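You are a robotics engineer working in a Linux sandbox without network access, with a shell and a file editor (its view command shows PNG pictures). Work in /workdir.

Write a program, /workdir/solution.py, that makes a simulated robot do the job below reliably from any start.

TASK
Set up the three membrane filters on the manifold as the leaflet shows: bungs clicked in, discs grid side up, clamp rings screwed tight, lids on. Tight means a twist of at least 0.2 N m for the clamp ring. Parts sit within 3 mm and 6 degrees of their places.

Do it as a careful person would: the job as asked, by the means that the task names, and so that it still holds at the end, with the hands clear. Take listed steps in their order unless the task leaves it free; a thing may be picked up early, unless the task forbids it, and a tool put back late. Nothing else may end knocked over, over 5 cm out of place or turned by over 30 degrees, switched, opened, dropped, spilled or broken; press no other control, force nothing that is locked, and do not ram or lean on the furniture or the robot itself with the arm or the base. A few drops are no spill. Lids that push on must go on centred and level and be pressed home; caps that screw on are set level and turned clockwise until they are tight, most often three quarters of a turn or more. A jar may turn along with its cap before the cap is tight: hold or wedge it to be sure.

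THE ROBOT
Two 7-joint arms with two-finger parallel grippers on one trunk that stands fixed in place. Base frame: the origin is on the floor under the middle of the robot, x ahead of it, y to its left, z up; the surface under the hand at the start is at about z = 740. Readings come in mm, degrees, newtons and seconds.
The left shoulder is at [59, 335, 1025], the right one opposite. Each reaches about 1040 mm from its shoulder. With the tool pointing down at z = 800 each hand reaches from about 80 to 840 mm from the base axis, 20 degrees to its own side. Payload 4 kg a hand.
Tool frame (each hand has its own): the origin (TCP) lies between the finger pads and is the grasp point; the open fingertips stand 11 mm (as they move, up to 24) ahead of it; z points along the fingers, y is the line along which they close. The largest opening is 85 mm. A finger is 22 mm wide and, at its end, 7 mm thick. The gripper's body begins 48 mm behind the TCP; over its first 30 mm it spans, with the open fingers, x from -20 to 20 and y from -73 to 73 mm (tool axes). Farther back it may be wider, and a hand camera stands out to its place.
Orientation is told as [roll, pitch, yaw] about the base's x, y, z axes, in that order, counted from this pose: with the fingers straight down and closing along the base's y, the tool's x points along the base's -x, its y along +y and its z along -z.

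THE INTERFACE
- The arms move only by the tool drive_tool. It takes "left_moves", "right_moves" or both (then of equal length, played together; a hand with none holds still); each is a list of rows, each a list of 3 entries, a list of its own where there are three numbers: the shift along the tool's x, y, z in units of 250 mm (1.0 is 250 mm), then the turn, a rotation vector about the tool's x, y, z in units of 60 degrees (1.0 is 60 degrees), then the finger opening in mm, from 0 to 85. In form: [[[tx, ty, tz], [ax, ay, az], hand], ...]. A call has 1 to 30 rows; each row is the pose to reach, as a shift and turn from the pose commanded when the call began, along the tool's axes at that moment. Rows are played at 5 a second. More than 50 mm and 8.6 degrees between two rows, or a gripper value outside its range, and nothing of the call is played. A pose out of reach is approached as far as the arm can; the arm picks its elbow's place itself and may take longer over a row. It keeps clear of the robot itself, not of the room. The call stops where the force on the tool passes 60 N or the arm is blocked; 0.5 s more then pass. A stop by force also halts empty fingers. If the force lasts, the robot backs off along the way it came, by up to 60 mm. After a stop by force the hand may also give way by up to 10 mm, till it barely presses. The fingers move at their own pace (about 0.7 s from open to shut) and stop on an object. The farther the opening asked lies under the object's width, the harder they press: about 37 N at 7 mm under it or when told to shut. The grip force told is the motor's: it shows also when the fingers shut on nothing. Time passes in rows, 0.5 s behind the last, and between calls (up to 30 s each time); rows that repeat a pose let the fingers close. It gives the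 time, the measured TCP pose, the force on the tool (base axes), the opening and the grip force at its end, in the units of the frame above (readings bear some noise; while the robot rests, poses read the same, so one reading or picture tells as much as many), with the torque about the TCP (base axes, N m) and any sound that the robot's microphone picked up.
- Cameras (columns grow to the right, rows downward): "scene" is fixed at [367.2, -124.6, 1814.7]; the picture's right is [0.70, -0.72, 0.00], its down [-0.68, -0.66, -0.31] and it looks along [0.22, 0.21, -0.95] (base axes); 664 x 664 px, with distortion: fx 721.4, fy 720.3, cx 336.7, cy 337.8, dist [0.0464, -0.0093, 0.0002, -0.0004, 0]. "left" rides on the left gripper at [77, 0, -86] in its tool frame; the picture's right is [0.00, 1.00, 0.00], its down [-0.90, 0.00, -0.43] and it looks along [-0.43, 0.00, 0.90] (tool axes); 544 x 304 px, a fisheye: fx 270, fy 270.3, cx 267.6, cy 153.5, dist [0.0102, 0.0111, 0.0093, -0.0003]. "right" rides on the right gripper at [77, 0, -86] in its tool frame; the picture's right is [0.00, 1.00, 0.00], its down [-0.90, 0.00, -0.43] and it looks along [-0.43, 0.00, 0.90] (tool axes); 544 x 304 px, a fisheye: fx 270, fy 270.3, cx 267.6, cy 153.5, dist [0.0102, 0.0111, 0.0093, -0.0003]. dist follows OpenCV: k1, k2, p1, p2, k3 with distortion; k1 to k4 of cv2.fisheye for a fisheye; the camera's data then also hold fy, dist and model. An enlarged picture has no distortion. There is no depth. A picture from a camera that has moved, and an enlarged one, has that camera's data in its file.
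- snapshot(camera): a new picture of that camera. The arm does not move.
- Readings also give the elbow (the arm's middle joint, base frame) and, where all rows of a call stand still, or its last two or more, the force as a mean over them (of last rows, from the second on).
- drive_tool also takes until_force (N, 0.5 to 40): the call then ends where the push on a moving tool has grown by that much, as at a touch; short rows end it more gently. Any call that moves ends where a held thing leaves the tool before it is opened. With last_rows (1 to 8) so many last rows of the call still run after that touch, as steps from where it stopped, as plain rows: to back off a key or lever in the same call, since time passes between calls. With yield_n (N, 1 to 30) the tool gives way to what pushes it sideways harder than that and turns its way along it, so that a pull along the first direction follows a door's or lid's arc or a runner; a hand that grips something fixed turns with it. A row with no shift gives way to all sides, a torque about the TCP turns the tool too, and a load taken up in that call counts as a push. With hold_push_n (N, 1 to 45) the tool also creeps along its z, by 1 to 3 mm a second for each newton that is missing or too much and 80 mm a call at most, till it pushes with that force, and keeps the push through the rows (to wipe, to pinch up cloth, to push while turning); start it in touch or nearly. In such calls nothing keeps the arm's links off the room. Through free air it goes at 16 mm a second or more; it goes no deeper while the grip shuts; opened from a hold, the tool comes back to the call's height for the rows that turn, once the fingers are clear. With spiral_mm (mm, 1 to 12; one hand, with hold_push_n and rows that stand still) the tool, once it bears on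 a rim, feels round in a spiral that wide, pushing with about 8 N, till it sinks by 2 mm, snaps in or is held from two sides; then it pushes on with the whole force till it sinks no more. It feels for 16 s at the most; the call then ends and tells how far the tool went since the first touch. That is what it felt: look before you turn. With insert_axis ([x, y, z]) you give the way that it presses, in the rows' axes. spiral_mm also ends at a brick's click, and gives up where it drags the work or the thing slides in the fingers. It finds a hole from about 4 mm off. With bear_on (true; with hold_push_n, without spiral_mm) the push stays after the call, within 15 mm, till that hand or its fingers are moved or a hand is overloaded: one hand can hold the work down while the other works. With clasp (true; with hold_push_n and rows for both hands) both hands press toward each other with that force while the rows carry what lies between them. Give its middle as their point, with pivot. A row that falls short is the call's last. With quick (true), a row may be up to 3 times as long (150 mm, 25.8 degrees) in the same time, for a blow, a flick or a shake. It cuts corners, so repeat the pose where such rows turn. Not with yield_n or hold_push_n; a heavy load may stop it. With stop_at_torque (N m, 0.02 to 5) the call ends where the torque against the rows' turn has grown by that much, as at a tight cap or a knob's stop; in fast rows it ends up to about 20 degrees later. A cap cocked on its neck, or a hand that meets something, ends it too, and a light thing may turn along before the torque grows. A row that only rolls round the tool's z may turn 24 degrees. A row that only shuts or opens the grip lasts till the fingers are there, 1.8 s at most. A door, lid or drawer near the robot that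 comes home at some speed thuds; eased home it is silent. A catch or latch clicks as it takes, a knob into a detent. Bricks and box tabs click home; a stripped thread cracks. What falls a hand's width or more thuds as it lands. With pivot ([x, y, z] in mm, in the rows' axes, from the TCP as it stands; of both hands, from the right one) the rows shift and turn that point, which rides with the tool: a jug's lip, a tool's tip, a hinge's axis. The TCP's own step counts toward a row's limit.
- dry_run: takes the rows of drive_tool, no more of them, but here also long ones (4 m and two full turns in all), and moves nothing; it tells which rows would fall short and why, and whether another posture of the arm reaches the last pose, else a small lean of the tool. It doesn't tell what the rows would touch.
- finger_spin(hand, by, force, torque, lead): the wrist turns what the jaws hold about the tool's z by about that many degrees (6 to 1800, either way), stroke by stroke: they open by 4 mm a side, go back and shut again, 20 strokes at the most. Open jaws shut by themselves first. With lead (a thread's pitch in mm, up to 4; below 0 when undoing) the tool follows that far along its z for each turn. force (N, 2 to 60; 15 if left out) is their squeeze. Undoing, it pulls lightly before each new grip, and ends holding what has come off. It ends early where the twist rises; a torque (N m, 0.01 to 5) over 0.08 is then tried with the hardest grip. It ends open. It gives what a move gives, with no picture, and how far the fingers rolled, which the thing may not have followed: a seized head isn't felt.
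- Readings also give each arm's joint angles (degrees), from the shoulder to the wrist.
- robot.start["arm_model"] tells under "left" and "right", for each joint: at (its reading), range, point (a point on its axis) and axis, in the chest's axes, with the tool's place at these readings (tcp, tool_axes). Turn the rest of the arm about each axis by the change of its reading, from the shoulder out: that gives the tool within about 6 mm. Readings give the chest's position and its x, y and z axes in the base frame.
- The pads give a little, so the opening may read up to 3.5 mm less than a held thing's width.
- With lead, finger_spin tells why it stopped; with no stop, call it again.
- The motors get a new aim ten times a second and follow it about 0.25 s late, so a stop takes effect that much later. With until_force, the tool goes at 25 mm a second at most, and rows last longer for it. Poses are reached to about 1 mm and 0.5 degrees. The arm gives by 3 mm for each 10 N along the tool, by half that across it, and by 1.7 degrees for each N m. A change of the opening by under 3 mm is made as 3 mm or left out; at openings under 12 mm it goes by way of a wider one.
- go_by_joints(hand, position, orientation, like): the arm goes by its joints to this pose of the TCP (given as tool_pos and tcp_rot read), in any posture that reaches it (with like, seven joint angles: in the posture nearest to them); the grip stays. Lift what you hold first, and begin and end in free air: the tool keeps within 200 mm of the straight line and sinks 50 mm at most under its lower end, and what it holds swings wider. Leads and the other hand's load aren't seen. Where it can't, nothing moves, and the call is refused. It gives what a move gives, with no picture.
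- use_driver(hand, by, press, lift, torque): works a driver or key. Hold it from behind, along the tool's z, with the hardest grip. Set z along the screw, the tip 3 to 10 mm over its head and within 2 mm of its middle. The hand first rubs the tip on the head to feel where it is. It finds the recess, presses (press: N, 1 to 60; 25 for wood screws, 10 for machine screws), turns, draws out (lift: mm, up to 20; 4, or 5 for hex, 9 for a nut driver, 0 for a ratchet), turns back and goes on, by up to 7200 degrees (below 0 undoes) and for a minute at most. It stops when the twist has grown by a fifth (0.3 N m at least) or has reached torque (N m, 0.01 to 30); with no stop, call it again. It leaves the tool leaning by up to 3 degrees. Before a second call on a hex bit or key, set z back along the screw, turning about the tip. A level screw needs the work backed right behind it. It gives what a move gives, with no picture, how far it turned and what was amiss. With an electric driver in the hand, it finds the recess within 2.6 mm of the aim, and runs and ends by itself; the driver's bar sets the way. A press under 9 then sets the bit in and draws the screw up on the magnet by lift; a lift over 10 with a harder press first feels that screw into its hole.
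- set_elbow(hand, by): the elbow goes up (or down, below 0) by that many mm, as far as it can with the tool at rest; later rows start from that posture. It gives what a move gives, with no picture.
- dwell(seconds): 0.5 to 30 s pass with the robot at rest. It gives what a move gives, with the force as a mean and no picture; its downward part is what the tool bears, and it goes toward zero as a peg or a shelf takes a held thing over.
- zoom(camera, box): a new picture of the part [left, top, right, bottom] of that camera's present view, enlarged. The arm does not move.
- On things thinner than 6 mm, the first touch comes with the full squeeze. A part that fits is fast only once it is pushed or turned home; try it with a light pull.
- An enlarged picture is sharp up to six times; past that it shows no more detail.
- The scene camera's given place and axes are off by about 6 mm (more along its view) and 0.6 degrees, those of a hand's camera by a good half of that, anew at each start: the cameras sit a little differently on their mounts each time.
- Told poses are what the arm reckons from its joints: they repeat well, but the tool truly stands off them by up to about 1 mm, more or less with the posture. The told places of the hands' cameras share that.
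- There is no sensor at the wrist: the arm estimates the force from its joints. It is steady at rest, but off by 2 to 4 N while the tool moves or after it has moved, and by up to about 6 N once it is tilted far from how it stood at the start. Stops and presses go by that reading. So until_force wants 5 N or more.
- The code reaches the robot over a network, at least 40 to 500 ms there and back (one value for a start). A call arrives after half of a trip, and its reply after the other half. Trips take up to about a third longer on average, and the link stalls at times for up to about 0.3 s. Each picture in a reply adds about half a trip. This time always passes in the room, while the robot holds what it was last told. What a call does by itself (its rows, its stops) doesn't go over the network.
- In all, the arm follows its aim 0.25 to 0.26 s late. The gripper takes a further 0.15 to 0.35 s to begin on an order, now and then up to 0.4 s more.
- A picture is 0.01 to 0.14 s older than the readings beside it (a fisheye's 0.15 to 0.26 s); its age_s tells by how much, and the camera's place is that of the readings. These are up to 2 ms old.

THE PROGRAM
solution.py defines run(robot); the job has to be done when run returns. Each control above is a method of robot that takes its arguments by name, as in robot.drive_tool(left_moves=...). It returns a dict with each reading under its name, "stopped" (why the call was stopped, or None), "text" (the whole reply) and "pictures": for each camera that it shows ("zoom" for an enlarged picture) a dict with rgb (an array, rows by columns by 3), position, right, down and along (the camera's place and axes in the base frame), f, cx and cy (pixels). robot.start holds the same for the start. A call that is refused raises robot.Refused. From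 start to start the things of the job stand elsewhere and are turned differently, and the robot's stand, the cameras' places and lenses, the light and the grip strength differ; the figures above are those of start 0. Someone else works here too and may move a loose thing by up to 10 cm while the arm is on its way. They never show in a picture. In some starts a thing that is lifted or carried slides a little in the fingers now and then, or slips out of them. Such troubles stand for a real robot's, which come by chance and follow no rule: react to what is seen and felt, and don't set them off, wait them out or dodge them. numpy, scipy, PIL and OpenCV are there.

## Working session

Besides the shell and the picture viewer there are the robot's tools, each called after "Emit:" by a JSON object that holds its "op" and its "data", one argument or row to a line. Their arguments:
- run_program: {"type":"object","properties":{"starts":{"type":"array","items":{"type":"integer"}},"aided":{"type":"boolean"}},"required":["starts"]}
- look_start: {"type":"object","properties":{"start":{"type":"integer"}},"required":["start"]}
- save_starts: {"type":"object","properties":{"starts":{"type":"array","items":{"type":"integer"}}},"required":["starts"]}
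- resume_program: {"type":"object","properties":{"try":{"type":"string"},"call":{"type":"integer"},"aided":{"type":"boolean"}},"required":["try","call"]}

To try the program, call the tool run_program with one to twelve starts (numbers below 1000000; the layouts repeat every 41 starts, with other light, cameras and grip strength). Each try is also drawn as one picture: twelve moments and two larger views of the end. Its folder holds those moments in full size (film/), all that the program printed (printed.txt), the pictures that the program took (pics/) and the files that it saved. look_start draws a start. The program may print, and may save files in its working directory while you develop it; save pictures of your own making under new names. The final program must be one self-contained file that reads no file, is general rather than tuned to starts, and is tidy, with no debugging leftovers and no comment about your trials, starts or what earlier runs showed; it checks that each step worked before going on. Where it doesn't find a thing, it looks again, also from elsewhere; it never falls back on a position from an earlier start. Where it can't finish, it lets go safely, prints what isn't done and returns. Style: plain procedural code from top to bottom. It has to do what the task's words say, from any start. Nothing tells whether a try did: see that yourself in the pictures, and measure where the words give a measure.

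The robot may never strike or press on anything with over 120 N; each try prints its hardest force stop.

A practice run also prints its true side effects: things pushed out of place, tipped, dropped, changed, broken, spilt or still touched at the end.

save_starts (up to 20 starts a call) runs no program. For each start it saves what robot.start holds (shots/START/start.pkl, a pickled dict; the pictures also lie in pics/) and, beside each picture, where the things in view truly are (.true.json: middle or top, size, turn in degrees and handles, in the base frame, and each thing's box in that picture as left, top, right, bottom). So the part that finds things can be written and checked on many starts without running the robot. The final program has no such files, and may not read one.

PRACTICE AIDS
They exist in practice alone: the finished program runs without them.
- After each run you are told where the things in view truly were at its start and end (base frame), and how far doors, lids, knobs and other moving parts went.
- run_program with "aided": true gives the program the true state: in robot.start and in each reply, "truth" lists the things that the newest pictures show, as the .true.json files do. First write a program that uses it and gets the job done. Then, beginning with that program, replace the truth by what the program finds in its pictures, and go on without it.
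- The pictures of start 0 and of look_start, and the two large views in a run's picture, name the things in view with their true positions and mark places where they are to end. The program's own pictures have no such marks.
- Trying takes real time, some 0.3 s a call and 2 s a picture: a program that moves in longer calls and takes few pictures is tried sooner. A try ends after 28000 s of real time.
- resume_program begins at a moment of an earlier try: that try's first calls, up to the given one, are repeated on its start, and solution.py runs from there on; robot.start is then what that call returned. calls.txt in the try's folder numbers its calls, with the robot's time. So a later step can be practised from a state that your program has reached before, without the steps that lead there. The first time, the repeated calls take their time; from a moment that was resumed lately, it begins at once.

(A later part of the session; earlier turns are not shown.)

```bash
cd /workdir; cat src/c_vision.py src/d_survey.py
```

```text
# ---------------------------------------------------------------- cameras and edge models

def camera(view):
    """The camera's place and axes, corrected for the error of its mount."""
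    told = Rotation.from_matrix(np.array([view["right"], view["down"], view["along"]]).T).as_matrix()
    error = mount[view["hand"]]
    return view["position"] + told @ error[:3], told @ turn(error[3:], 1)


def project(view, points):
    eye, axes = camera(view)
    c = (points - eye) @ axes
    if view.get("model") == "fisheye":
        off = np.hypot(c[..., 0], c[..., 1]) + 1e-9
        theta = np.arctan2(off, c[..., 2])
        scale = theta * np.polyval([*view["dist"][::-1], 1], theta**2) / off
    else:
        scale = 1 / np.maximum(c[..., 2], 1)
    return c[..., :2] * scale[..., None] * [view["f"], view.get("fy", view["f"])] + [view["cx"], view["cy"]]


def finger_blocks(opening):
    """Boxes in the tool's frame that hide things from the hand's camera."""
    gap, tip = opening / 2, fingertip(opening)
    blocks = [((-11.5, gap + 1, tip - 40), (11.5, gap + 11, tip + 0.5)), ((-20, gap, -70), (20, gap + 32, tip - 36))]
    return blocks + [((a[0], -b[1], a[2]), (b[0], -a[1], b[2])) for a, b in blocks]


def look(robot, hand, part=None, margin=0.0):
    """A picture from the hand's camera: all of it, or enlarged round a part."""
    place, spin = pose(hand)
    extras = {"hand": hand, "tool": (place, spin), "blocks": finger_blocks(now[hand + "_opening"])}
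    if part:
        view = {**lens[hand], **extras, "position": place + spin @ lens[hand]["position"]}
        view.update({name: spin @ lens[hand][name] for name in ("right", "down", "along")})
        pixels = project(view, skin(part))
        half = np.ptp(pixels, axis=0).max() / 2 + margin * view["f"] / np.linalg.norm(middle(part) - view["position"])
        size = np.array(view["rgb"].shape[1::-1])
        half = min(half, size[1] / 2)
        centre = np.clip((pixels.min(0) + pixels.max(0)) / 2, half, size - half)
        box = [int(edge) for edge in (*(centre - half), *(centre + half))]
        return {**robot.zoom(camera=hand, box=box)["pictures"]["zoom"], **extras}
    if hand in held:
        extras["blocks"].append((skin(held[hand]).min(0), skin(held[hand]).max(0)))
    return {**robot.snapshot(camera=hand)["pictures"][hand], **extras}


def in_sight(view, points, margin=0.0):
    pixels, border = project(view, points), 4 + 2.5 * margin
    seen = ((pixels > border) & (pixels < np.array(view["rgb"].shape[1::-1]) - 1 - border)).all(1)
    seen &= points[:, 2] > view.get("hidden_below", 0)
    place, spin = view["tool"]
    start = (points - place) @ spin
    way = (camera(view)[0] - place) @ spin - start + 1e-6
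    for low, high in view["blocks"]:
        a, b = (np.subtract(low, margin) - start) / way, (np.add(high, margin) - start) / way
        seen &= np.maximum(np.minimum(a, b).max(1), 0) > np.minimum(np.maximum(a, b).min(1), 1)
    return seen


def outline(part, eye, spacing):
    """Points and tangents of those edges of the part that it doesn't hide from the eye itself."""
    kind, axis = part["kind"], part["axis"]
    side = unit(np.cross(axis, eye - part["base"] + 1e-3))
    axes = np.array([np.cross(side, axis), side, axis])
    eye = axes @ (eye - part["base"])
    points, tangents = [], []
    for radius, z in RIMS[kind]:
        a = np.linspace(0, 2 * np.pi, int(2 * np.pi * radius / spacing) + 1, endpoint=False)
        points.append(np.c_[radius * np.cos(a), radius * np.sin(a), 0 * a + z])
        tangents.append(np.c_[-np.sin(a), np.cos(a), 0 * a])
    for _, radius, low, high in TUBES[kind]:
        if eye[0] > 2 * radius:
            a, pitch = np.arccos(radius / eye[0]), spacing * np.linalg.norm(eye) / eye[0]
            for z in np.arange(low + pitch / 2, high - 1, pitch):
                points.append([(radius * np.cos(a), s * radius * np.sin(a), z) for s in (-1, 1)])
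                tangents.append([UP, UP])
    points, tangents = np.vstack(points), np.vstack(tangents)
    way = eye - points + 1e-6
    nearest = -(points[:, :2] * way[:, :2]).sum(1) / (way[:, :2]**2).sum(1)
    seen = np.ones(len(points), bool)
    for inner, outer, low, high in TUBES[kind]:
        ends = np.clip(np.sort((np.array([low + 0.1, high - 0.1]) - points[:, 2:]) / way[:, 2:], 1), 0, 1)
        along = np.c_[ends, np.clip(nearest, ends[:, 0], ends[:, 1])]
        off = np.linalg.norm(points[:, None, :2] + along[..., None] * way[:, None, :2], axis=2)
        seen &= (ends[:, 0] == ends[:, 1]) | (off.min(1) > outer - 0.15) | (off.max(1) < inner + 0.15)
    return part["base"] + points[seen] @ axes, tangents[seen] @ axes


def trace(view, part, spacing, unhidden=True):
    """The outline's points, their pixels and their normals in the picture."""
    points, tangents = outline(part, camera(view)[0], spacing)
    if "squash" in view:
        closing = view["tool"][1][:, 1]
        points = points - view["squash"] * np.outer((points - middle(part)) @ closing, closing)
    if unhidden:
        seen = in_sight(view, points)
        points, tangents = points[seen], tangents[seen]
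    pixels = project(view, points)
    return points, pixels, unit(project(view, points + 0.1 * tangents) - pixels)[:, ::-1] * [1, -1]


def sample(image, pixels):
    pixels = pixels.astype(np.float32)
    return cv2.remap(image, pixels[..., 0], pixels[..., 1], cv2.INTER_LINEAR)


def edge_field(view, blur):
    """The direction of each pixel's edge as a doubled angle, near unit length on clear edges."""
    if ("field", blur) not in view:
        image = cv2.GaussianBlur(np.log(view["rgb"].astype(np.float32) + 20), (0, 0), blur)
        gx, gy = cv2.Sobel(image, -1, 1, 0), cv2.Sobel(image, -1, 0, 1)
        xx, yy, xy = (gx * gx).sum(2), (gy * gy).sum(2), (gx * gy).sum(2)
        total = xx + yy + 3 * np.median(xx + yy) + (0.25 / blur)**2
        view["field", blur] = np.dstack([(xx - yy) / total, 2 * xy / total])
    return view["field", blur]


def match(view, part, shifts, blur, spacing, unhidden=True):
    """How well the outline lies on the picture's edges (1 at best) for each small shift of the part."""
    points, pixels, normals = trace(view, part, spacing, unhidden)
    if len(points) < 12:
        return np.zeros(len(shifts))
    slides = project(view, points.mean(0) + shifts) - project(view, points.mean(0))
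    field = sample(edge_field(view, blur), pixels + slides[:, None])
    doubled = np.c_[normals[:, 0]**2 - normals[:, 1]**2, 2 * normals[:, 0] * normals[:, 1]]
    return field.reshape(len(shifts), -1) @ doubled.ravel() / len(points)


def edge_offsets(view, pixels, normals, reach):
    """Pixels from each point to the likeliest edge along its normal, and how clear that edge is."""
    if "smooth" not in view:
        view["smooth"] = cv2.GaussianBlur(view["rgb"].astype(np.float32), (0, 0), 0.9)
    steps = np.arange(-reach - 2, reach + 2.1, 0.5)
    line = pixels[:, None] + steps[:, None] * normals[:, None]
    beside = (normals[:, ::-1] * [1, -1])[:, None]
    colour = sum(sample(view["smooth"], line + k * beside) for k in (-1.5, 0, 1.5)) / 3
    slope = np.linalg.norm(colour[:, 4:] - colour[:, :-4], axis=2) / (np.sqrt(colour[:, 2:-2].mean(2)) + 2)
    steps, inner = steps[3:-3], slope[:, 1:-1]
    merit = ((inner >= slope[:, :-2]) & (inner > slope[:, 2:])) * np.sqrt(inner) * np.exp(-(steps / reach)**2)
    best, rows = merit.argmax(1), np.arange(len(pixels))
    a, b, c = (slope[rows, best + k] for k in range(3))
    offsets = steps[best] + np.clip(0.25 * (a - c) / (a - 2 * b + c - 1e-6), -0.5, 0.5)
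    return offsets, (merit.max(1) > 0) * b**2 / (b**2 + 0.5)


def fit(view, part, tilt, rise):
    """Pulls the outline onto the edges, within about tilt and rise; gives the part and the share that fits."""
    kind, axis = part["kind"], part["axis"]
    across = frame(axis).T[:2]
    prior = np.diag(np.array([5, 5, rise, np.radians(tilt), np.radians(tilt)])**-2)
    top, total, share = part["base"] + axis * HEIGHT[kind], np.zeros(5), 0.0
    for reach in (5, 4, 3, 3, 2.5, 2.5):
        points, pixels, normals = trace(view, make_part(kind, top - axis * HEIGHT[kind], axis), 1.2)
        if len(points) < 30:
            return part, 0.0
        misses, clear = edge_offsets(view, pixels, normals, reach)
        moves = [*np.eye(3), *(np.cross(a, points - top) for a in across)]
        rows = np.stack([((project(view, points + m / 1e3) - pixels) * normals).sum(1) * 1e3 for m in moves], 1)
        step = np.zeros(5)
        for width in reach / np.array([1.5, 2, 3, 3]):
            weighted = rows.T * clear / (1 + ((misses - rows @ step) / width)**2)**2 / 8
            step = np.linalg.solve(weighted @ rows + prior, weighted @ misses - prior @ total)
        total, top = total + step, top + step[:3]
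        axis = Rotation.from_rotvec(step[3:] @ across).apply(axis)
        share = float(np.mean(clear * (np.abs(misses - rows @ step) < 1.2)))
    return make_part(kind, top - axis * HEIGHT[kind], axis), share


def locate(view, part, span, tilt, hinges=(), level=False):
    """Finds the part within span of where it should be (with level, at its height), tilted about any hinge."""
    kind, centre = part["kind"], middle(part)
    axes = [part["axis"]] + [turn(hinge, a) @ part["axis"] for hinge in hinges
                             for a in np.arange(-tilt, tilt + 1, 6) if a]
    guesses = [make_part(kind, centre - axis * HEIGHT[kind] / 2, axis) for axis in axes]
    across = np.eye(3) if level else frame(unit(centre - camera(view)[0])).T
    for reach, step, deep, blur in ((span, 1.0, 4, 3.0), (1.6, 0.32, 1.5, 1.3)):
        line = np.arange(-reach, reach + 0.01, step)
        layers = 0 if level else reach // deep
        shifts, depths = grid(line, line) @ across, np.arange(-layers, layers + 1) * deep
        tried = []
        for guess in guesses:
            for depth in depths:
                placed = moved(guess, depth * across[2], np.eye(3))
                scores = match(view, placed, shifts, blur, 2.5)
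                tried.append((scores.max(), moved(placed, shifts[scores.argmax()], np.eye(3))))
        guesses = [guess for _, guess in sorted(tried, key=lambda entry: -entry[0])[:4]]
    fits = [fit(view, guess, tilt, 0.35 if level else 5.0) for guess in guesses]
    found, share = max(fits, key=lambda entry: entry[1])
    return {**found, "share": share} if share > 0.33 else None


def has_its_colour(views, part):
    """Whether the part's patch in the pictures has its kind's colour, or is as light or dark as it should be."""
    tones = []
    for view in views:
        pixels = trace(view, part, 4, False)[1]
        inside, around = np.zeros((2, *view["rgb"].shape[:2]), np.uint8)
        for mask, scale, value in ((inside, 0.92, 1), (around, 1.6, 1), (around, 1.2, 0)):
            corners = np.round(pixels.mean(0) + (pixels - pixels.mean(0)) * scale).astype(np.int32)
            cv2.fillConvexPoly(mask, cv2.convexHull(corners), value)
        own, ground = view["rgb"][inside > 0] + 1.0, view["rgb"][around > 0] + 1.0
        if min(len(own), len(ground)) > 20:
            tint = np.clip(3 * np.median(ground / ground.sum(1, keepdims=True), 0), 0.88, 1.12)
            r, g, b = (own / tint / (own / tint).sum(1, keepdims=True)).T
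            tones.append([np.mean((r - g > 0.15) & (g - b < 0.1)), np.mean(b - r > 0.15),
                          np.mean((r - b > 0.1) & (g - b > 0.06)), np.median(own) / np.median(ground)])
    if not tones:
        return False
    red, blue, amber, light = np.median(tones, 0)
    plain = max(red, blue, amber) < 0.3
    return {"bung": red > 0.45, "ring": blue > 0.3, "funnel": amber > 0.25, "lid": plain and light < 0.8,
            "holder": plain and light > 0.95, "disc": plain and light > 0.95}[part["kind"]]


def shows_grid(view, disc):
    """Whether the face of the disc that is turned to the camera has lines on it."""
    line = np.arange(-11, 11, 0.2)
    face = middle(disc) + (grid(line, line) + 3 * UP * np.sign(disc["axis"][2])) @ frame(disc["axis"]).T
    light = sample(view["rgb"].astype(np.float32).mean(2), project(view, face).reshape(len(line), -1, 2))
    return np.mean(light < 0.85 * cv2.dilate(cv2.blur(light, (3, 3)), np.ones((9, 9)))) > 0.1


# ---------------------------------------------------------------- survey of the table

XS, YS = np.arange(190.0, 930, 3), np.arange(-350.0, 640, 3)


def good_sight(view, points, margin=5):
    return in_sight(view, points, margin) & (unit(camera(view)[0] - points)[:, 2] > 0.66)


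def score_map(views, model):
    """How well the model matches with its middle over each point of the table."""
    total, count = np.zeros((2, len(XS), len(YS)))
    shifts = grid(XS, YS) - middle(model) * [1, 1, 0]
    for view in views:
        seen = good_sight(view, middle(model) + shifts).reshape(total.shape)
        scores = np.zeros(total.shape, np.float32)
        for i in range(0, len(XS), 24):
            for j in range(0, len(YS), 24):
                tile = np.s_[i:i + 24, j:j + 24]
                here = shifts.reshape(*total.shape, 3)[tile][seen[tile]]
                if len(here):
                    placed = moved(model, here.mean(0), np.eye(3))
                    scores[tile][seen[tile]] = match(view, placed, here - here.mean(0), 1.0, 5, False)
        total += 0.7 * seen * cv2.dilate(scores, np.ones((3, 3))) + 0.3 * scores
        count += seen
    return total / (count + 0.3)


def resting(kind, rise, heading=0.0, floor=TABLE):
    """A part at rest with its axis this far above level."""
    axis = turn(UP, heading) @ turn(LEFT, -rise) @ AHEAD
    return make_part(kind, UP * (floor - skin(make_part(kind, np.zeros(3), axis))[:, 2].min()), axis)


def candidates(views, model):
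    """Parts like the model, each with its score as a share of what such a part usually scores."""
    usual = {"bung": 0.76, "holder": 0.56, "disc": 0.78, "funnel": 0.55, "ring": 0.8, "lid": 0.72}[model["kind"]]
    scores = score_map(views, model) / usual
    tops = np.argwhere((scores == cv2.dilate(scores, np.ones((9, 9)))) & (scores > 0.6))
    found = []
    for i, j in sorted(tops, key=lambda at: -scores[tuple(at)])[:40]:
        part = moved(model, np.array([XS[i], YS[j], 0]) - middle(model) * [1, 1, 0], np.eye(3))
        if has_its_colour([view for view in views if good_sight(view, middle(part)[None])[0]], part):
            doubts = sum(p["kind"] == part["kind"] and apart(middle(p), middle(part)) < 12 for p in world["phantoms"])
            found.append({**part, "score": scores[i, j] - 0.12 * (doubts + (abs(part["axis"][2]) < 0.99))})
    return found


def missing(kind, parts):
    """How many more of this kind there must be, besides these and those in the hands or in place."""
    needed = sum(kind not in stack["has"] for stack in world["stacks"])
    return needed - sum(part["kind"] == kind for part in [*parts, *held.values()])


def choose_parts(found):
    """The best candidates that don't overlap, as many of each kind as are still needed."""
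    parts = []
    for part in sorted(found, key=lambda p: -p["score"] - 0.3 * (p["kind"] in ("bung", "funnel", "ring"))):
        taken = [(middle(p), 0.8 * (RADIUS[p["kind"]] + RADIUS[part["kind"]])) for p in parts]
        taken += [(stack["place"], 28) for stack in world["stacks"]]
        if missing(part["kind"], parts) > 0 and all(apart(middle(part), at) > room for at, room in taken):
            parts.append(part)
    return parts


def find_parts(views):
    """Looks for the parts as they usually stand, and then in the ways that missing ones may have fallen."""
    kinds = [kind for kind in ORDER[1:] if missing(kind, [])]
    models = [resting(kind, 90, floor=TABLE + {"holder": 2, "disc": DISC_BAR}.get(kind, 0)) for kind in kinds]
    models += [resting("holder", -90)] * ("holder" in kinds)
    found = [part for model in models for part in candidates(views, model)]
    for kind in kinds:
        sure = 0.85 if kind in world["dropped"] else 0.65
        if missing(kind, [p for p in choose_parts(found) if p["score"] > sure]):
            models = [resting(kind, 90)] * (kind == "disc")
            models += [resting(kind, rise, heading) for rise in FALLEN[kind]
                       for heading in (range(0, 360, 20) if rise > -90 else (0,))]
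            found += [part for model in models for part in candidates(views, model)]
    world["parts"] = choose_parts(found)


def find_manifold(views):
    """Finds the three stacks in their row by their top parts; gives whether it did."""
    stacks = world["stacks"] or [{"has": ["socket"], "tight": False} for _ in range(3)]
    tops = [{"disc": "holder", "ring": "funnel"}.get(stack["has"][-1], stack["has"][-1]) for stack in stacks]
    maps = {kind: score_map(views, make_part(kind, SEAT[kind] * UP)).astype(np.float32) for kind in set(tops)}
    best, centre, axes = 0.28, None, None
    for yaw in np.arange(-45, 45, 1.0):
        dx, dy, _ = turn(UP, yaw) @ LEFT * SOCKET_PITCH / 3
        trio = np.array([cv2.warpAffine(maps[kind], np.float32([[1, 0, s * dy], [0, 1, s * dx]]), (len(YS), len(XS)))
                         for kind, s in zip(tops, (-1, 0, 1))])
        merit = (trio.min(0) + trio.mean(0)) / 2
        i, j = np.unravel_index(merit.argmax(), merit.shape)
        if merit[i, j] > best:
            best, centre, axes = merit[i, j], np.array([XS[i], YS[j], 0]), turn(UP, yaw)
    if centre is None:
        return False
    for stack, s in zip(stacks, (1, 0, -1)):
        stack["place"] = centre + s * SOCKET_PITCH * axes[:, 1]
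    feet = [(centre + s * 135 * axes[:, 1] + (TABLE + 22) * UP, axes, (46, 9, 22)) for s in (-1, 1)]
    world.update(stacks=stacks, manifold=[(centre + (TABLE + 25) * UP, axes, (16, 170, 25)), *feet])
    return True


def step_map(views, spots, across):
    """How much lighter it gets across each of a grid of points on the table."""
    steps = []
    for view in views:
        light = cv2.GaussianBlur(np.log(view["rgb"].astype(np.float32).mean(2) + 20), (0, 0), 0.8)
        step = sample(light, project(view, spots + 2.5 * across)) - sample(light, project(view, spots - 2.5 * across))
        seen = good_sight(view, spots.reshape(-1, 3), 2).reshape(step.shape)
        steps.append((np.tanh(step / 0.25) * seen, seen))
    total, count = np.sum(steps, 0)
    return total / np.maximum(count, 1)


def find_room(views):
    """Boxes round the wall on the left, the leaflet and whatever stands to the right of the parts."""
    centre = world["stacks"][1]["place"]
    places = np.array([middle(part) for part in world["parts"]] + [centre])
    front, leftmost, rightmost = places[:, 0].min(), places[:, 1].max(), places[:, 1].min()

    xs, ys = np.arange(front, front + 420, 6), np.arange(leftmost + 15, leftmost + 300, 1.5)
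    steps = np.abs(step_map(views, grid(xs, ys, [TABLE]).reshape(len(xs), -1, 3), LEFT).mean(0))
    wall = ys[steps.argmax()] if steps.max() > 0.15 else leftmost + 30
    boxes = [(np.array([500, wall + 200, 1000]), np.eye(3), (2000, 200, 2000))]

    xs, ys, best = np.arange(40, 240, 2), np.arange(-360, 360, 6), (-1, None, None)
    for yaw in np.arange(-9, 9.1, 1.5):
        spots = (grid(xs, ys, [TABLE]) @ turn(UP, yaw).T + centre).reshape(len(xs), -1, 3)
        steps = cv2.blur(step_map(views, spots, AHEAD), (70, 1), borderType=cv2.BORDER_CONSTANT)
        at = np.unravel_index(steps.argmax(), steps.shape)
        best = max(best, (steps[at], spots[at], turn(UP, yaw) @ turn(LEFT, 28)), key=lambda entry: entry[0])
    _, foot, slope = best
    boxes.append((foot + slope @ [100, 0, 150], slope, (100, 215, 200)))
    boxes.append((np.array([foot[0] + 400, 0, 1000]), np.eye(3), (200, 2000, 2000)))
    edge = min(rightmost - 45, foot[1] - 260)
    boxes.append((np.array([front + 450, edge - 400, TABLE]), np.eye(3), (500, 400, 80)))
    boxes.append((np.array([foot[0], edge - 430, TABLE]) + slope @ [90, 0, 150], slope, (100, 400, 200)))
    world["boxes"] = boxes


def photograph_table(robot, attempt):
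    """Pictures of the whole table from the left hand, taken from other places at each attempt."""
    dx, dy, dz = ((0, 0, 0), (-35, -90, 15), (25, -45, 50))[attempt % 3]
    views, ys = [], [320, 110, -100]
    park(robot, "right")
    if "left" not in held:
        set_fingers(robot, "left", 85)
    for x, lean in ((400, 0), (450, 22), (600, 32)):
        for y in ys:
            q, slack = inverse("left", np.array([[x + dx, y + dy, TABLE + 300 + dz]]), attitude(180, lean))
            if slack[0] > 0 and travel(robot, "left", q[0]):
                views.append(look(robot, "left"))
        ys.reverse()
    return views


def survey(robot):
    """Finds the manifold and the loose parts anew."""
    world["surveys"] += 1
    views = photograph_table(robot, world["surveys"])
    find_manifold(views)
    find_parts(views)


def calibrate(robot, hand):
    """Finds the error of the hand camera's mount from near and far views of one part."""
    handy = np.array(REST[hand]) * [1.3, 0.25, 1]
    marks = [part for part in world["parts"] if part["axis"][2] > 0.99 and part["kind"] in ("ring", "bung", "lid")]
    marks.sort(key=lambda part: apart(part["base"], handy) + 150 * (part["kind"] != "ring"))
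    park(robot, other(hand))
    set_fingers(robot, hand, 85)
    for mark in marks[:4]:
        sightings = []
        for yaw, lean, aside, distance in ((180, 25, 0, 390), (180, 28, 0, 165), (115, 5, 45, 170), (115, 10, -110, 350),
                                           (180, 0, 0, 160), (245, 5, -45, 170), (245, 10, 110, 350)):
            changes = grid((0, -20, 20), (0, 12, 24), (0, 40))
            spins = attitude(yaw + changes[:, 0], lean + changes[:, 1])
            sight = lens[hand]["position"] + aside * lens[hand]["right"] - 0.1 * distance * lens[hand]["down"]
            sight = sight + (distance + changes[:, 2:]) * lens[hand]["along"]
            q, cost = rate(hand, [middle(mark) - (spins @ sight[:, :, None])[..., 0]], spins, 85)
            cost += np.abs(changes).sum(1) / 20
            if cost.min() < 9 and travel(robot, hand, q[cost.argmin()]):
                glide(robot, hand)
                view = look(robot, hand, mark, 18)
                seen = locate(view, mark, 16, 1)
                if not seen:
                    break
                eye, axes = camera(view)
                sightings.append((view, (seen["base"] + HEIGHT[seen["kind"]] * seen["axis"] - eye) @ axes))
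        if len(sightings) >= 5 and solve_mount(hand, mark, sightings):
            return True
    return False


def solve_mount(hand, mark, sightings):
    """Fits the mount's error to where the top of the mark was seen; gives whether all sightings agree."""
    def misses(unknown):
        mount[hand], found = unknown[:6], []
        for view, seen in sightings:
            eye, axes = camera(view)
            miss = (np.array([*unknown[6:], TABLE + HEIGHT[mark["kind"]]]) - eye) @ axes - seen
            trust = (150 / np.linalg.norm(seen))**2 * 0.6
            found.append((miss - (1 - trust) * (miss @ unit(seen)) * unit(seen)) / 0.3)
        return np.r_[np.ravel(found), unknown[:6] / [2.5, 2.5, 5, 0.3, 0.3, 0.3]]

    result = least_squares(misses, np.r_[np.zeros(6), mark["base"][:2]], loss="soft_l1")
    agree = np.abs(misses(result.x)[:-6]).max() < 6
    mount[hand] = result.x[:6] * agree
    return agree


def survey_room(robot):
    """Finds the manifold, the loose parts and the surroundings."""
    for attempt in range(3):
        views = photograph_table(robot, attempt)
        if find_manifold(views):
            find_parts(views)
            find_room(views)
            return True
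    return False


def get_bearings(robot):
    """Surveys roughly, calibrates both cameras and surveys again."""
    for hand in HANDS:
        glide(robot, hand, (pose(hand)[0] + np.array(REST[hand])) / 2)
    uncalibrated = HANDS[::-1]
    for _ in range(3):
        if survey_room(robot):
            uncalibrated = [hand for hand in uncalibrated if not calibrate(robot, hand)]
        if not uncalibrated:
            return survey_room(robot)
    return False
```

```bash
cd /workdir; cat devlog.py ov.sh lg.sh mk.sh lib.py ed.py; ls runs | tail -30
```

```text
# ---- dev wrapper
import pickle, time, traceback
_L=open('log.txt','w'); _V=[]; _depth=[0]; _calls=[0]; _LIMIT=[1900]
def _f(x):
    if isinstance(x,dict) and 'kind' in x: return f"{x['kind']}@{_f(x['base'])}^{_f(np.round(np.degrees(np.arcsin(np.clip(x['axis'][:2],-1,1))),1))}{'v' if x['axis'][2]<0 else ''}"+(f" sh{x['share']:.2f}" if 'share' in x else '')+(f" sc{x['score']:.2f}" if 'score' in x else '')
    if isinstance(x,dict) and 'has' in x: return 'stack'+_f(x['place'])
    if isinstance(x,dict): return '{}'
    if isinstance(x,np.ndarray): return '['+' '.join(f'{a:.1f}' for a in x.ravel())+']' if x.size<8 else 'M'
    if isinstance(x,(list,tuple)): return '('+','.join(_f(a) for a in x)+')' if len(x)<9 else f'list{len(x)}'
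    if isinstance(x,(float,np.floating)): return f'{x:.2f}'
    if isinstance(x,(str,int,bool,np.bool_,np.integer)) or x is None: return str(x)
    return ''
def _log(*a): _L.write(f"{_calls[0]:4d} {now.get('t',0):6.1f} "+' '*_depth[0]+' '.join(str(x) for x in a)+'\n'); _L.flush()
def _wrap(name,pre=True,post=None):
    g=globals()[name]
    def w(*a,**k):
        if pre: _log('>',name,*[_f(x) for x in a])
        _depth[0]+=1
        try: r=g(*a,**k)
        finally: _depth[0]-=1
        _log('<',name,*([] if pre else [_f(x) for x in a]),'=',_f(r),*(post(a,r) if post else []))
        return r
    globals()[name]=w
def _keep(a,r):
    v=a[0]
    if 'jpg' not in v: v['jpg']=cv2.imencode('.jpg',v['rgb'],[1,93])[1]; v['id']=_calls[0]
    _V.append(({k:x for k,x in v.items() if isinstance(k,str) and k not in('rgb','smooth')},a[1:],r,mount[v['hand']].copy())); return ['#%d'%(len(_V)-1)]
def _parts(a,r): return ['\n      '+' | '.join(_f(p) for p in world['parts'])]
for _n in 'add_part fetch pick_up reach_for deliver sits_right click_in screw_ring turn_ring hand_over put_back survey survey_room calibrate'.split():
    if _n in globals(): _wrap(_n)
for _n in 'plan_grasp plan_screwing plan_handover feel_along measure_load close_on squeeze twist travel shows_grid find_manifold measure_stack'.split():
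    if _n in globals(): _wrap(_n,False)
_wrap('locate',False,_keep); _wrap('find_parts',False,_parts); _wrap('solve_mount',False,lambda a,r:[np.round(mount[a[0]],2)])
_wrap('find_room',False,lambda a,r:[_f(b[0]) for b in world['boxes']])
class _Robot:
    def __init__(s,r): s.r=r; s.start=r.start; s.Refused=r.Refused
    def __getattr__(s,n):
        def call(**k):
            try: r=getattr(s.r,n)(**k)
            except s.Refused as e: _log('REFUSED',n,str(e)[:200]); raise
            _calls[0]+=1
            if r.get('t',0)>_LIMIT[0]: raise TimeoutError('dev limit')
            if n in('drive_tool','go_by_joints','dwell'):
                h=k.get('hand') or ('left' if 'left_moves' in k else 'right')
                ex=[l[:110] for l in r['text'].split('\n') if l.startswith('heard') or 'short' in l]
                _log('.',n[0],h[0],r[h+'_tool_pos'],r[h+'_tcp_rot'],'F',r[h+'_wrist_force'],'op',r[h+'_opening'],r[h+'_finger_force'],'q3',r[h+'_joint angles'][2],*ex,('TOUCH' if TOUCHED in r['stopped'] else 'STOP '+r['stopped'][:150]) if r['stopped'] else '')
            elif r.get('truth') and n=='zoom': _log('T',[(t['name'].split()[-1],t['centre'],t['tilt']) for t in r['truth']][:6])
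            return r
        return call
_run=run
def _save(): pickle.dump(dict(V=_V,S=_S,world=world,mount=mount,arms=arms,lens=lens),open('dev.pkl','wb'))
_S=[]
_fp=find_parts
def find_parts(views):
    _S.append(([{k:x for k,x in v.items() if isinstance(k,str) and k!='smooth'} for v in views],mount['left'].copy(),[dict(s,has=list(s['has'])) for s in world['stacks']])); _fp(views)
def run(robot):
    try: _run(_Robot(robot))
    except Exception: _log(traceback.format_exc()); print(traceback.format_exc()[-400:])
    _save(); print('t',now['t'],'calls',_calls[0])
#!/bin/sh
# overview of a try
f=$(find /workdir/runs/$1 -name log.txt | head -1)
grep -E 'add_part|< deliver|sits_right =|click_in =|screw_ring =|turn_ring =|hand_over =|put_back =|> survey|pick_up =|REFUSED|heard|Error' $f | awk '{ $2=""; print }' | sed -E 's/ +/ /g; s/stack\[[^]]*\]//; s/\. . .*(heard.*)/\1/; s/[<>] //; s/ = /=/' | cut -c1-60 | tr '\n' ';' | sed -E 's/;([0-9]+ add_part [a-z]+)/\n\1/g'; echo
#!/bin/sh
# lg.sh try from to [grep -v pattern]
f=$(find /workdir/runs/$1 -name log.txt | head -1)
awk -v a=$2 -v b=$3 '$1+0>=a && $1+0<=b && $1 ~ /^[0-9]+$/' $f | grep -vE "${4:-zzzz}" | sed -E 's/^ *([0-9]+) +[0-9.]+ +/\1 /; s/\{\} //; s/stopped in row/row/; s/: the force on the tool changed by as much as was asked/ touch/; s/ q3 [-0-9.]+//; s/, /,/g; s/  +/ /g; s/ sc[0-9.]+//g' | cut -c1-${W:-190}
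#!/bin/sh
cat /workdir/src/[a-z]_*.py > /workdir/solution.py
[ "$1" = final ] || cat /workdir/devlog.py $1 >> /workdir/solution.py
python -m py_compile /workdir/solution.py && wc -l /workdir/solution.py
import glob
for f in sorted(glob.glob('/workdir/src/[a-z]_*.py')): exec(compile(open(f).read(),f,'exec'))
from dat import *
np.set_printoptions(suppress=True,linewidth=170,precision=2)
mount.update(left=np.zeros(6),right=np.zeros(6))
def mkview(pic,tool,op=85,hand='left'):
    v=dict(pic); v.update(hand=hand,tool=tool,blocks=finger_blocks(op)); return v
def draw(v,part,col=(0,255,0),im=None):
    im=v['rgb'].copy() if im is None else im
    if part:
        for q in trace(v,part,1.5)[1]: cv2.circle(im,tuple(int(round(a*8)) for a in q),7,col,-1,cv2.LINE_AA,3)
    return im
SURV=[(400,320,0),(400,110,0),(400,-100,0),(450,-100,22),(450,110,22),(450,320,22),(600,320,30),(600,110,30),(600,-100,30)]
def sviews(d,hand='left',z=0): return [mkview(p[z],(np.array([x,y,1040.]),attitude(180,l)),hand=hand) for p,(x,y,l) in zip(d['survey'],SURV)]
def dev(name): return pickle.load(open(glob.glob(f'/workdir/runs/{name}/**/dev.pkl',recursive=True)[0],'rb'))
def getv(d,i):
    v,a,r,m=d['V'][i]; v=dict(v); v['rgb']=cv2.imdecode(v['jpg'],1); mount[v['hand']]=m; return v,a,r
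def show(name,ids,cols=4,size=400,out='m1.png',guess=False):
    d=dev(name); ims=[]
    for i in ids:
        v,a,r=getv(d,i); im=draw(v,r)
        if guess or not r: im=draw(v,a[0],(255,0,255),im)
        im=cv2.resize(im,(size,size),interpolation=cv2.INTER_AREA); cv2.putText(im,f"#{i} {a[0]['kind']} {r['share'] if r else 0:.2f}",(3,14),0,0.5,(255,255,0),1); ims.append(im)
    save(out,tile(ims,cols))
def sub(path, old, new):
    path='/workdir/src/'+{'a':'a_base','b':'b_motion','c':'c_vision','d':'d_survey','e':'e_grasp','f':'f_build'}[path]+'.py'
    s=open(path).read(); assert s.count(old)==1, (path, s.count(old), old[:70]); open(path,'w').write(s.replace(old,new))
def swap(path, name, new):
    """replace a whole top-level function"""
    import re
    path='/workdir/src/'+{'a':'a_base','b':'b_motion','c':'c_vision','d':'d_survey','e':'e_grasp','f':'f_build'}[path]+'.py'
    s=open(path).read(); m=re.search(r'^def %s\(.*?(?=^\S|\Z)'%name, s[:], re.S|re.M) 
    i=s.index('def %s('%name); m=re.search(r'\n\n\n(?=\S)', s[i:]); j=i+m.start()+1 if m else len(s)
    if new: s=s[:i]+new.strip('\n')+'\n'+s[j:]
    else: s=s[:i]+s[j+2:]
    open(path,'w').write(s)
017_start0
017_start10
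017_start14
017_start19
017_start23
017_start26
017_start31
017_start33
017_start37
017_start4
017_start5
017_start7
018_start0
018_start10
018_start4
018_start7
019_start10
020_start10
021_start0
021_start10
021_start14
021_start19
021_start23
021_start26
021_start31
021_start33
021_start37
021_start4
021_start5
021_start7
```

```bash
cd /workdir; for s in 5 14 23; do echo == $s; ./ov.sh 021_start$s; done
```

```text
== 5
2 survey_room;68 survey_room
86 add_part bung ;98 pick_up=(left,0);171 deliver=False;178 put_back=None;178 survey;209 pick_up=(left,0);276 deliver=False;283 put_back=None;283 survey;314 pick_up=(left,0);381 deliver=False;388 put_back=None;388 survey;419 pick_up=(left,0);487 deliver=False;494 put_back=None;494 survey;525 pick_up=(left,0);535 deliver=True;538 sits_right=True;548 heard: snap;549 click_in=True;549 add_part=True
549 add_part bung ;561 pick_up=(left,0);572 deliver=True;575 sits_right=True;585 heard: snap;586 click_in=True;586 add_part=True
586 add_part bung ;598 pick_up=(left,0);610 deliver=True;613 sits_right=True;623 heard: snap;624 click_in=True;624 add_part=True
624 add_part holder ;637 pick_up=(left,1);639 REFUSED go_by_joints it found no way there; nothing move;640 REFUSED go_by_joints it found no way there; nothing move;641 REFUSED go_by_joints it found no way there; nothing move;657 hand_over=True;668 deliver=True;671 sits_right=True;671 add_part=True
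671 add_part holder ;684 pick_up=(left,0);696 deliver=True;699 sits_right=True;699 add_part=True
699 add_part holder ;712 pick_up=(left,0);723 deliver=True;726 sits_right=True;726 add_part=True
726 add_part disc ;740 pick_up=(left,0);751 deliver=True;754 sits_right=True;754 add_part=True
754 add_part disc ;768 pick_up=(left,0);779 deliver=True;782 sits_right=True;782 add_part=True
782 add_part disc ;796 pick_up=(left,0);807 deliver=True;810 sits_right=True;810 add_part=True
810 add_part funnel ;824 pick_up=(left,0);836 deliver=True;839 sits_right=True;839 add_part=True
839 add_part funnel ;853 pick_up=(left,0);864 deliver=True;867 sits_right=True;867 add_part=True
867 add_part funnel ;881 pick_up=(left,0);891 deliver=True;894 sits_right=True;894 add_part=True
894 add_part ring ;908 pick_up=(left,0);919 deliver=True;922 sits_right=True;922 add_part=True;975 turn_ring=True;983 screw_ring=True
983 add_part ring ;996 pick_up=(left,0);1008 deliver=True;1011 sits_right=True;1011 add_part=True;1064 turn_ring=True;1072 screw_ring=True
1072 add_part ring ;1085 pick_up=(left,0);1094 survey;1121 survey;1148 survey;1175 survey;1194 deliver=False;if == before and add_part(robot, kind, stack) and kind == "r;File line 1283, in add_part;if raise TimeoutError('dev limit');TimeoutError: limit;
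== 14
2 survey_room;68 survey_room
86 add_part bung ;98 pick_up=(left,0);120 deliver=True;123 sits_right=True;133 heard: snap;134 click_in=True;134 add_part=True
134 add_part bung ;146 pick_up=(left,0);185 deliver=True;188 sits_right=True;199 heard: snap;200 click_in=True;200 add_part=True
200 add_part bung ;212 pick_up=(left,0);226 REFUSED go_by_joints it found no way there; nothing move;246 REFUSED go_by_joints it found no way there; nothing move;266 REFUSED go_by_joints it found no way there; nothing move;286 deliver=False;294 put_back=None;294 survey;325 pick_up=(left,0);336 deliver=True;339 sits_right=True;348 heard: snap;349 click_in=True;349 add_part=True
349 add_part holder ;361 pick_up=(left,0);371 deliver=True;374 sits_right=True;374 add_part=True
374 add_part holder ;387 pick_up=(left,0);397 deliver=True;400 sits_right=True;400 add_part=True
400 add_part holder ;413 pick_up=(left,1);430 hand_over=True;441 deliver=True;444 sits_right=True;444 add_part=True
444 add_part disc ;457 pick_up=(left,0);468 deliver=True;471 sits_right=True;471 add_part=True
471 add_part disc ;485 pick_up=(left,0);487 put_back=None;487 survey;524 pick_up=None;524 survey;558 pick_up=(left,0);569 deliver=True;572 sits_right=True;572 add_part=True
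572 add_part disc ;586 pick_up=(left,0);597 deliver=True;600 sits_right=True;600 add_part=True
600 add_part funnel ;614 pick_up=(left,0);615 heard: thud STOP stopped in row 2 (left hand): the held ;615 deliver=False;617 put_back=None;617 survey;650 pick_up=(left,0);661 deliver=True;664 sits_right=True;664 add_part=True
664 add_part funnel ;664 pick_up=None;664 survey;684 pick_up=None;684 survey;703 pick_up=None;703 survey;722 pick_up=None;722 survey;741 pick_up=None;741 survey;773 pick_up=(right,0);774 REFUSED go_by_joints it found no way there; nothing move;785 deliver=True;788 sits_right=True;788 add_part=True
788 add_part funnel ;788 pick_up=None;788 survey;807 pick_up=None;807 survey;825 pick_up=None;825 survey;843 pick_up=None;843 survey;861 pick_up=None;861 survey;879 survey;897 pick_up=None;897 survey;915 add_part=False
915 add_part ring ;927 pick_up=(left,0);938 deliver=True;941 sits_right=True;941 add_part=True;if raise TimeoutError('dev limit');TimeoutError: limit;
== 23
2 survey_room;69 survey_room
88 add_part bung ;101 pick_up=(left,0);120 deliver=True;123 sits_right=True;135 heard: snap;136 click_in=True;136 add_part=True
136 add_part bung ;149 pick_up=(left,0);161 deliver=True;164 sits_right=True;176 heard: snap;177 click_in=True;177 add_part=True
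177 add_part bung ;191 pick_up=(left,0);203 deliver=True;206 sits_right=True;216 heard: snap;217 click_in=True;217 add_part=True
217 add_part holder ;230 pick_up=(left,0);240 deliver=True;243 sits_right=True;243 add_part=True
243 add_part holder ;257 pick_up=(left,0);267 deliver=True;270 sits_right=True;270 add_part=True
270 add_part holder ;284 pick_up=(left,0);295 deliver=True;298 sits_right=True;298 add_part=True
298 add_part disc ;313 pick_up=(left,0);324 deliver=True;327 sits_right=True;327 add_part=True
327 add_part disc ;341 pick_up=(left,0);352 deliver=True;355 sits_right=True;355 add_part=True
355 add_part disc ;368 pick_up=(right,0);378 deliver=True;381 sits_right=True;381 add_part=True
381 add_part funnel ;394 pick_up=(left,0);404 deliver=True;407 sits_right=True;407 add_part=True
407 add_part funnel ;412 pick_up=None;412 survey;436 pick_up=None;436 survey;459 pick_up=None;459 survey;482 pick_up=None;482 survey;505 pick_up=None;505 survey;528 pick_up=None;528 survey;551 pick_up=None;551 survey;570 add_part=False
570 add_part funnel ;582 pick_up=(right,0);593 deliver=True;596 sits_right=True;596 add_part=True
596 add_part ring ;609 pick_up=(left,0);620 deliver=True;623 sits_right=True;623 add_part=True;634 survey;654 screw_ring=False;663 survey;683 screw_ring=False;692 survey;712 screw_ring=False
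712 add_part ring ;725 pick_up=(left,0);734 survey;761 survey;788 survey;815 survey;834 deliver=False;842 put_back=None;842 survey;875 pick_up=(left,0);884 survey;911 survey;938 survey;965 survey;984 deliver=False;992 put_back=None;992 survey;1025 pick_up=(left,0);1034 survey;1061 survey;1088 survey;1115 survey;1134 deliver=False;1142 put_back=None;1142 survey;if == before and add_part(robot, kind, stack) and kind == "r;File line 1283, in add_part;if raise TimeoutError('dev limit');TimeoutError: limit;
```

View /workdir/start0/pics/000_scene.png

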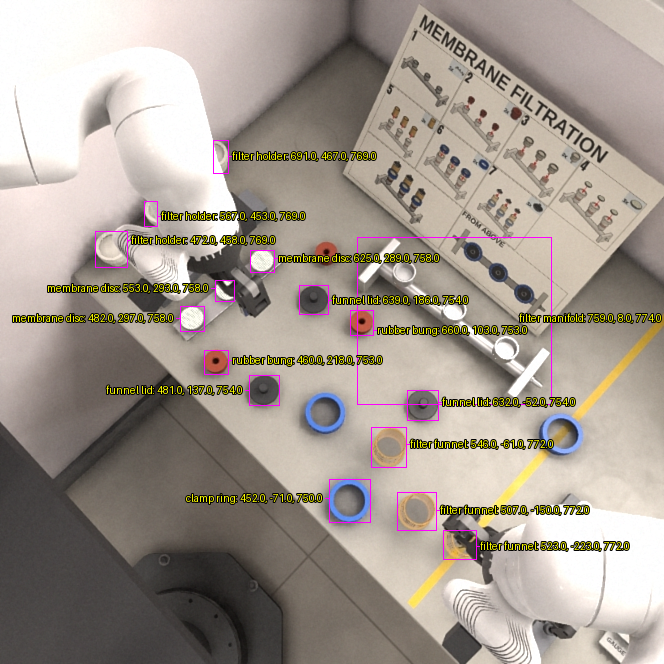

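```bash
cd /workdir; ./lg.sh 021_start5 86 125 'zzz'; ./lg.sh 021_start5 1083 1096
```

```text
86 < find_manifold list9 = True
86 < find_parts list9 = None 
86 < find_room list9 = None [500.0 700.5 1000.0] [870.1 51.1 825.5] [1111.9 0.0 1000.0] [799.0 -714.0 740.0] [861.3 -755.8 830.2]
86 < survey_room = True
86 > add_part bung stack[631.0 201.0 0.0]
86 > fetch bung stack[631.0 201.0 0.0]
86 > pick_up bung@[544.0 106.0 740.0]^[0.0 0.0] stack[631.0 201.0 0.0]
86 > reach_for bung@[544.0 106.0 740.0]^[0.0 0.0] stack[631.0 201.0 0.0]
86 < plan_grasp bung@[544.0 106.0 740.0]^[0.0 0.0] stack[631.0 201.0 0.0] (left,right) = (left,0,0,[24.7 40.9 0.0 84.0 -0.0 55.1 5.3])
87 . d l [599.9,-100.2,1039.9] [0.1,31.9,-179.8] F [0.8,0.7,-0.2] op 48.3 0.1 
88 . g l [543.6,106.1,853.0] [-0.1,-0.1,150.1] F [0.3,0.0,-0.4] op 48.3 0.0 
88 < travel left [24.7 40.9 0.0 84.0 -0.0 55.1 5.3] = True
89 . d l [543.9,105.7,853.4] [-0.2,0.0,150.1] F [0.4,0.0,-0.5] op 48.3 0.0 
90 < locate bung@[544.0 106.0 740.0]^[0.0 0.0] 14 1 = bung@[541.6 106.2 740.2]^[0.1 -0.0] sh0.78 #14
91 . d l [541.5,106.7,795.1] [-0.2,-0.1,150.1] F [-0.4,0.7,0.8] op 48.3 0.1 
92 . d l [541.4,106.7,795.6] [-0.2,0.0,150.1] F [-0.4,0.6,0.8] op 48.3 0.0 
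93 < locate bung@[541.6 106.2 740.2]^[0.1 -0.0] sh0.78 6 1 = bung@[541.5 106.5 739.7]^[0.1 -0.1] sh0.70 #15
94 . d l [541.5,106.7,795.6] [-0.2,0.0,150.1] F [-0.4,0.7,0.7] op 48.3 0.0 
94 < reach_for = (left,0,0)
95 . d l [541.3,106.8,783.1] [-0.2,-0.1,150.1] F [-1.0,-0.3,1.0] op 48.3 0.0 
96 . d l [541.7,106.6,780.1] [-0.2,0.0,150.1] F [-0.6,0.7,1.8] op 48.3 0.1 
96 < feel_along left [541.6 106.5 779.6] [-0.0 -0.0 -1.0] (4,0) 8 = 0.52
97 . d l [541.6,106.7,780.1] [-0.1,0.0,150.1] F [-0.7,0.7,2.0] op 32.8 13.4 
97 < close_on left bung@[541.5 106.5 739.7]^[0.1 -0.1] sh0.70 0 = True
98 . d l [542.1,106.6,854.5] [-0.1,-0.3,150.1] F [-1.0,-0.6,0.0] op 32.8 13.7 
98 < pick_up = (left,0)
98 > deliver left stack[631.0 201.0 0.0]
99 . g l [613.5,206.4,876.5] [0.2,0.1,164.9] F [-1.3,-0.6,1.2] op 32.8 13.5 
99 < travel left [12.6 43.2 0.0 74.5 0.1 62.2 2.4] = True
100 . d l [613.4,206.0,876.5] [-0.2,0.1,164.9] F [-0.7,-0.4,0.9] op 32.8 13.4 
101 < locate bung@[613.6 206.2 836.1]^[0.1 0.3] 5 4 = bung@[612.6 206.6 835.5]^[-0.5 -0.8] sh0.69 #16
101 < locate bung@[613.6 206.2 836.1]^[0.1 0.3] 14 30 ([-0.3 -1.0 -0.0]) = bung@[612.7 206.6 835.5]^[-0.5 -0.8] sh0.69 #17
101 < measure_load left = 0.92
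102 < locate socket@[631.0 201.0 788.0]^[0.0 0.0] 8 0.50 = socket@[629.8 199.3 787.9]^[-0.1 0.0] sh0.85 #18
102 < measure_stack left socket stack[629.8 199.3 0.0] = True
103 . d l [630.8,200.0,867.1] [0.6,-0.3,164.9] F [-0.5,0.6,0.8] op 32.8 13.4 
104 . d l [631.0,199.4,852.7] [0.6,-0.3,164.9] F [0.2,0.0,0.9] op 34.9 19.2 
105 . d l [630.6,199.6,844.8] [0.6,-0.3,164.9] F [-0.7,-0.5,0.4] op 34.9 20.0 TOUCH
106 . d l [630.4,199.7,844.6] [0.6,-0.3,164.9] F [-1.1,-0.2,0.6] op 34.9 19.4 TOUCH
106 < feel_along left [630.9 199.3 835.0] [-0.0 -0.0 -1.0] (18.00,-4) 6 = 9.64
107 . d l [630.7,199.7,877.7] [0.6,-0.3,164.9] F [-0.5,0.0,-0.2] op 34.9 19.9 
108 . g l [618.0,187.5,876.9] [0.8,-0.3,-134.8] F [-0.2,-0.2,0.5] op 34.9 19.5 
108 < travel left [13.9 44.0 0.0 72.6 -0.6 62.9 -58.6] = True
109 . d l [618.1,187.6,877.1] [0.8,-0.3,-134.8] F [-0.3,-0.2,0.4] op 34.9 20.3 
110 < locate bung@[617.4 186.4 835.9]^[-0.0 0.2] 5 4 = bung@[621.0 189.9 840.9]^[-2.2 -1.3] sh0.60 #19
110 < locate bung@[617.4 186.4 835.9]^[-0.0 0.2] 14 30 ([0.7 -0.7 0.0]) = bung@[621.1 190.0 841.0]^[-2.4 -1.5] sh0.59 #20
110 < measure_load left = 2.58
111 < locate socket@[629.8 199.3 788.0]^[0.0 0.0] 8 0.50 = socket@[630.0 198.9 788.0]^[0.0 -0.0] sh0.76 #21
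111 < measure_stack left socket stack[630.0 198.9 0.0] = True
112 . d l [628.1,197.0,862.7] [0.3,-2.7,-134.9] F [0.3,0.2,-1.1] op 34.9 20.4 
113 . d l [628.5,197.1,847.9] [0.3,-2.7,-134.9] F [-0.5,0.7,0.7] op 34.9 20.0 
114 . d l [628.5,197.3,846.8] [0.2,-2.7,-134.9] F [0.3,0.8,0.7] op 34.9 20.0 TOUCH
115 . d l [628.9,197.1,846.6] [0.2,-2.7,-134.9] F [0.1,-0.3,0.1] op 34.9 20.1 TOUCH
115 < feel_along left [628.5 197.5 830.4] [-0.0 -0.0 -1.0] (18.00,-4) 6 = 16.23
116 . d l [628.1,197.7,872.4] [0.3,-2.7,-134.9] F [-0.6,0.9,-0.6] op 34.9 20.7 
117 . g l [643.0,211.7,872.3] [0.1,-2.8,45.2] F [0.1,-0.3,-1.1] op 34.9 20.1 
117 < travel left [12.6 46.2 0.0 69.2 2.7 63.3 121.2] = True
118 . d l [643.0,211.7,872.1] [0.1,-2.8,45.2] F [0.0,-0.3,-1.2] op 34.9 20.3 
119 < locate bung@[641.5 210.2 835.9]^[-0.0 0.0] 5 4 = bung@[640.9 209.5 838.1]^[-2.8 -2.6] sh0.58 #22
119 < locate bung@[641.5 210.2 835.9]^[-0.0 0.0] 14 30 ([-0.7 0.7 0.0]) = bung@[642.7 211.5 836.2]^[-4.2 -4.3] sh0.61 #23
119 < measure_load left = 3.82
120 < locate socket@[630.0 198.9 788.0]^[0.0 0.0] 8 0.50 = socket@[630.2 199.3 788.1]^[0.0 0.0] sh0.75 #24
120 < measure_stack left socket stack[630.2 199.3 0.0] = True
121 . d l [634.0,202.6,859.6] [0.3,1.1,45.2] F [0.5,0.1,0.2] op 34.9 20.6 
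122 . d l [634.1,203.2,846.8] [0.3,1.0,45.2] F [-0.7,0.2,2.7] op 34.9 19.7 
123 . d l [633.9,203.2,846.8] [0.3,1.1,45.2] F [-0.9,0.2,1.0] op 34.9 20.2 TOUCH
124 . d l [633.9,203.3,846.8] [0.3,1.1,45.2] F [-0.4,0.2,1.0] op 34.9 20.4 TOUCH
124 < feel_along left [634.0 203.1 827.7] [-0.0 -0.0 -1.0] (18.00,-4) 6 = 19.07
125 . d l [633.7,203.3,870.0] [0.3,1.1,45.2] F [-0.2,0.4,-0.1] op 34.9 20.2 
1083 . d l [367.4,-221.7,770.5] [0.1,0.3,120.0] F [0.0,-0.8,0.2] op 72.9 0.1 
1083 < feel_along left [367.5 -221.6 770.3] [-0.0 -0.0 -1.0] (4,0) 8 = 0.16
1084 . d l [367.3,-221.9,770.9] [0.1,0.3,120.0] F [0.1,-0.8,0.2] op 58.8 19.9 
1084 < close_on left ring@[367.5 -221.8 740.4]^[-0.0 0.3] sh0.80 0 = True
1085 . d l [367.5,-221.5,845.3] [0.1,0.3,120.0] F [0.7,-1.4,0.5] op 58.8 19.3 
1085 < pick_up = (left,0)
1085 > deliver left stack[627.5 8.9 0.0]
1086 . g l [597.0,26.3,1012.1] [0.1,0.2,150.0] F [-0.1,-1.7,1.4] op 58.8 19.5 
1087 . d l [597.2,26.3,976.7] [0.1,0.2,150.0] F [-0.5,-0.2,0.5] op 58.8 19.0 
1087 < travel left [29.4 46.1 0.0 49.4 0.0 84.4 0.6] = True
1088 . d l [597.3,26.3,976.9] [0.1,0.2,150.0] F [-0.3,-0.3,0.8] op 58.8 18.9 
1089 < locate ring@[597.1 26.3 946.2]^[-0.1 0.2] 5 4 = ring@[596.9 26.2 946.3]^[0.9 0.1] sh0.65 #239
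1089 < locate ring@[597.1 26.3 946.2]^[-0.1 0.2] 14 30 ([-0.5 -0.9 0.0]) = ring@[596.7 26.7 945.4]^[2.3 -1.3] sh0.65 #240
1089 < measure_load left = 0.85
1090 < locate funnel@[627.5 8.9 854.0]^[0.0 0.0] 8 0.50 = None #241
1090 < measure_stack left funnel stack[627.5 8.9 0.0] = False
1091 . g l [596.3,26.8,977.3] [-0.3,0.9,150.0] F [0.4,0.2,0.7] op 58.8 19.8 
1091 < travel left [29.6 45.2 0.0 51.2 0.4 82.7 0.4] = True
1092 . d l [596.3,26.8,976.8] [-0.3,0.8,150.0] F [0.3,0.3,0.7] op 58.8 19.5 
1093 < locate ring@[596.3 26.7 946.7]^[0.0 0.1] 5 4 = ring@[596.2 26.6 946.3]^[0.0 0.3] sh0.70 #242
1093 < locate ring@[596.3 26.7 946.7]^[0.0 0.1] 14 30 ([-0.5 -0.9 -0.0]) = ring@[596.3 26.9 946.0]^[-0.7 -0.1] sh0.65 #243
1093 < measure_load left = 0.27
1094 < locate funnel@[627.5 8.9 854.0]^[0.0 0.0] 8 0.50 = None #244
1094 < measure_stack left funnel stack[627.5 8.9 0.0] = False
1094 > survey 
1095 . g r [340.0,-429.8,1119.9] [-0.1,0.1,180.0] F [0.3,0.6,-0.2] op 56.1 0.1 
1095 < travel right [-19.9 -2.3 0.0 95.2 0.0 87.1 19.9] = True
1096 . g l [425.0,274.6,1090.8] [-0.2,0.0,179.9] F [1.4,-1.3,1.5] op 58.8 19.3 
1096 < travel left [8.4 7.9 0.0 89.8 -0.0 82.3 -8.4] = True
```

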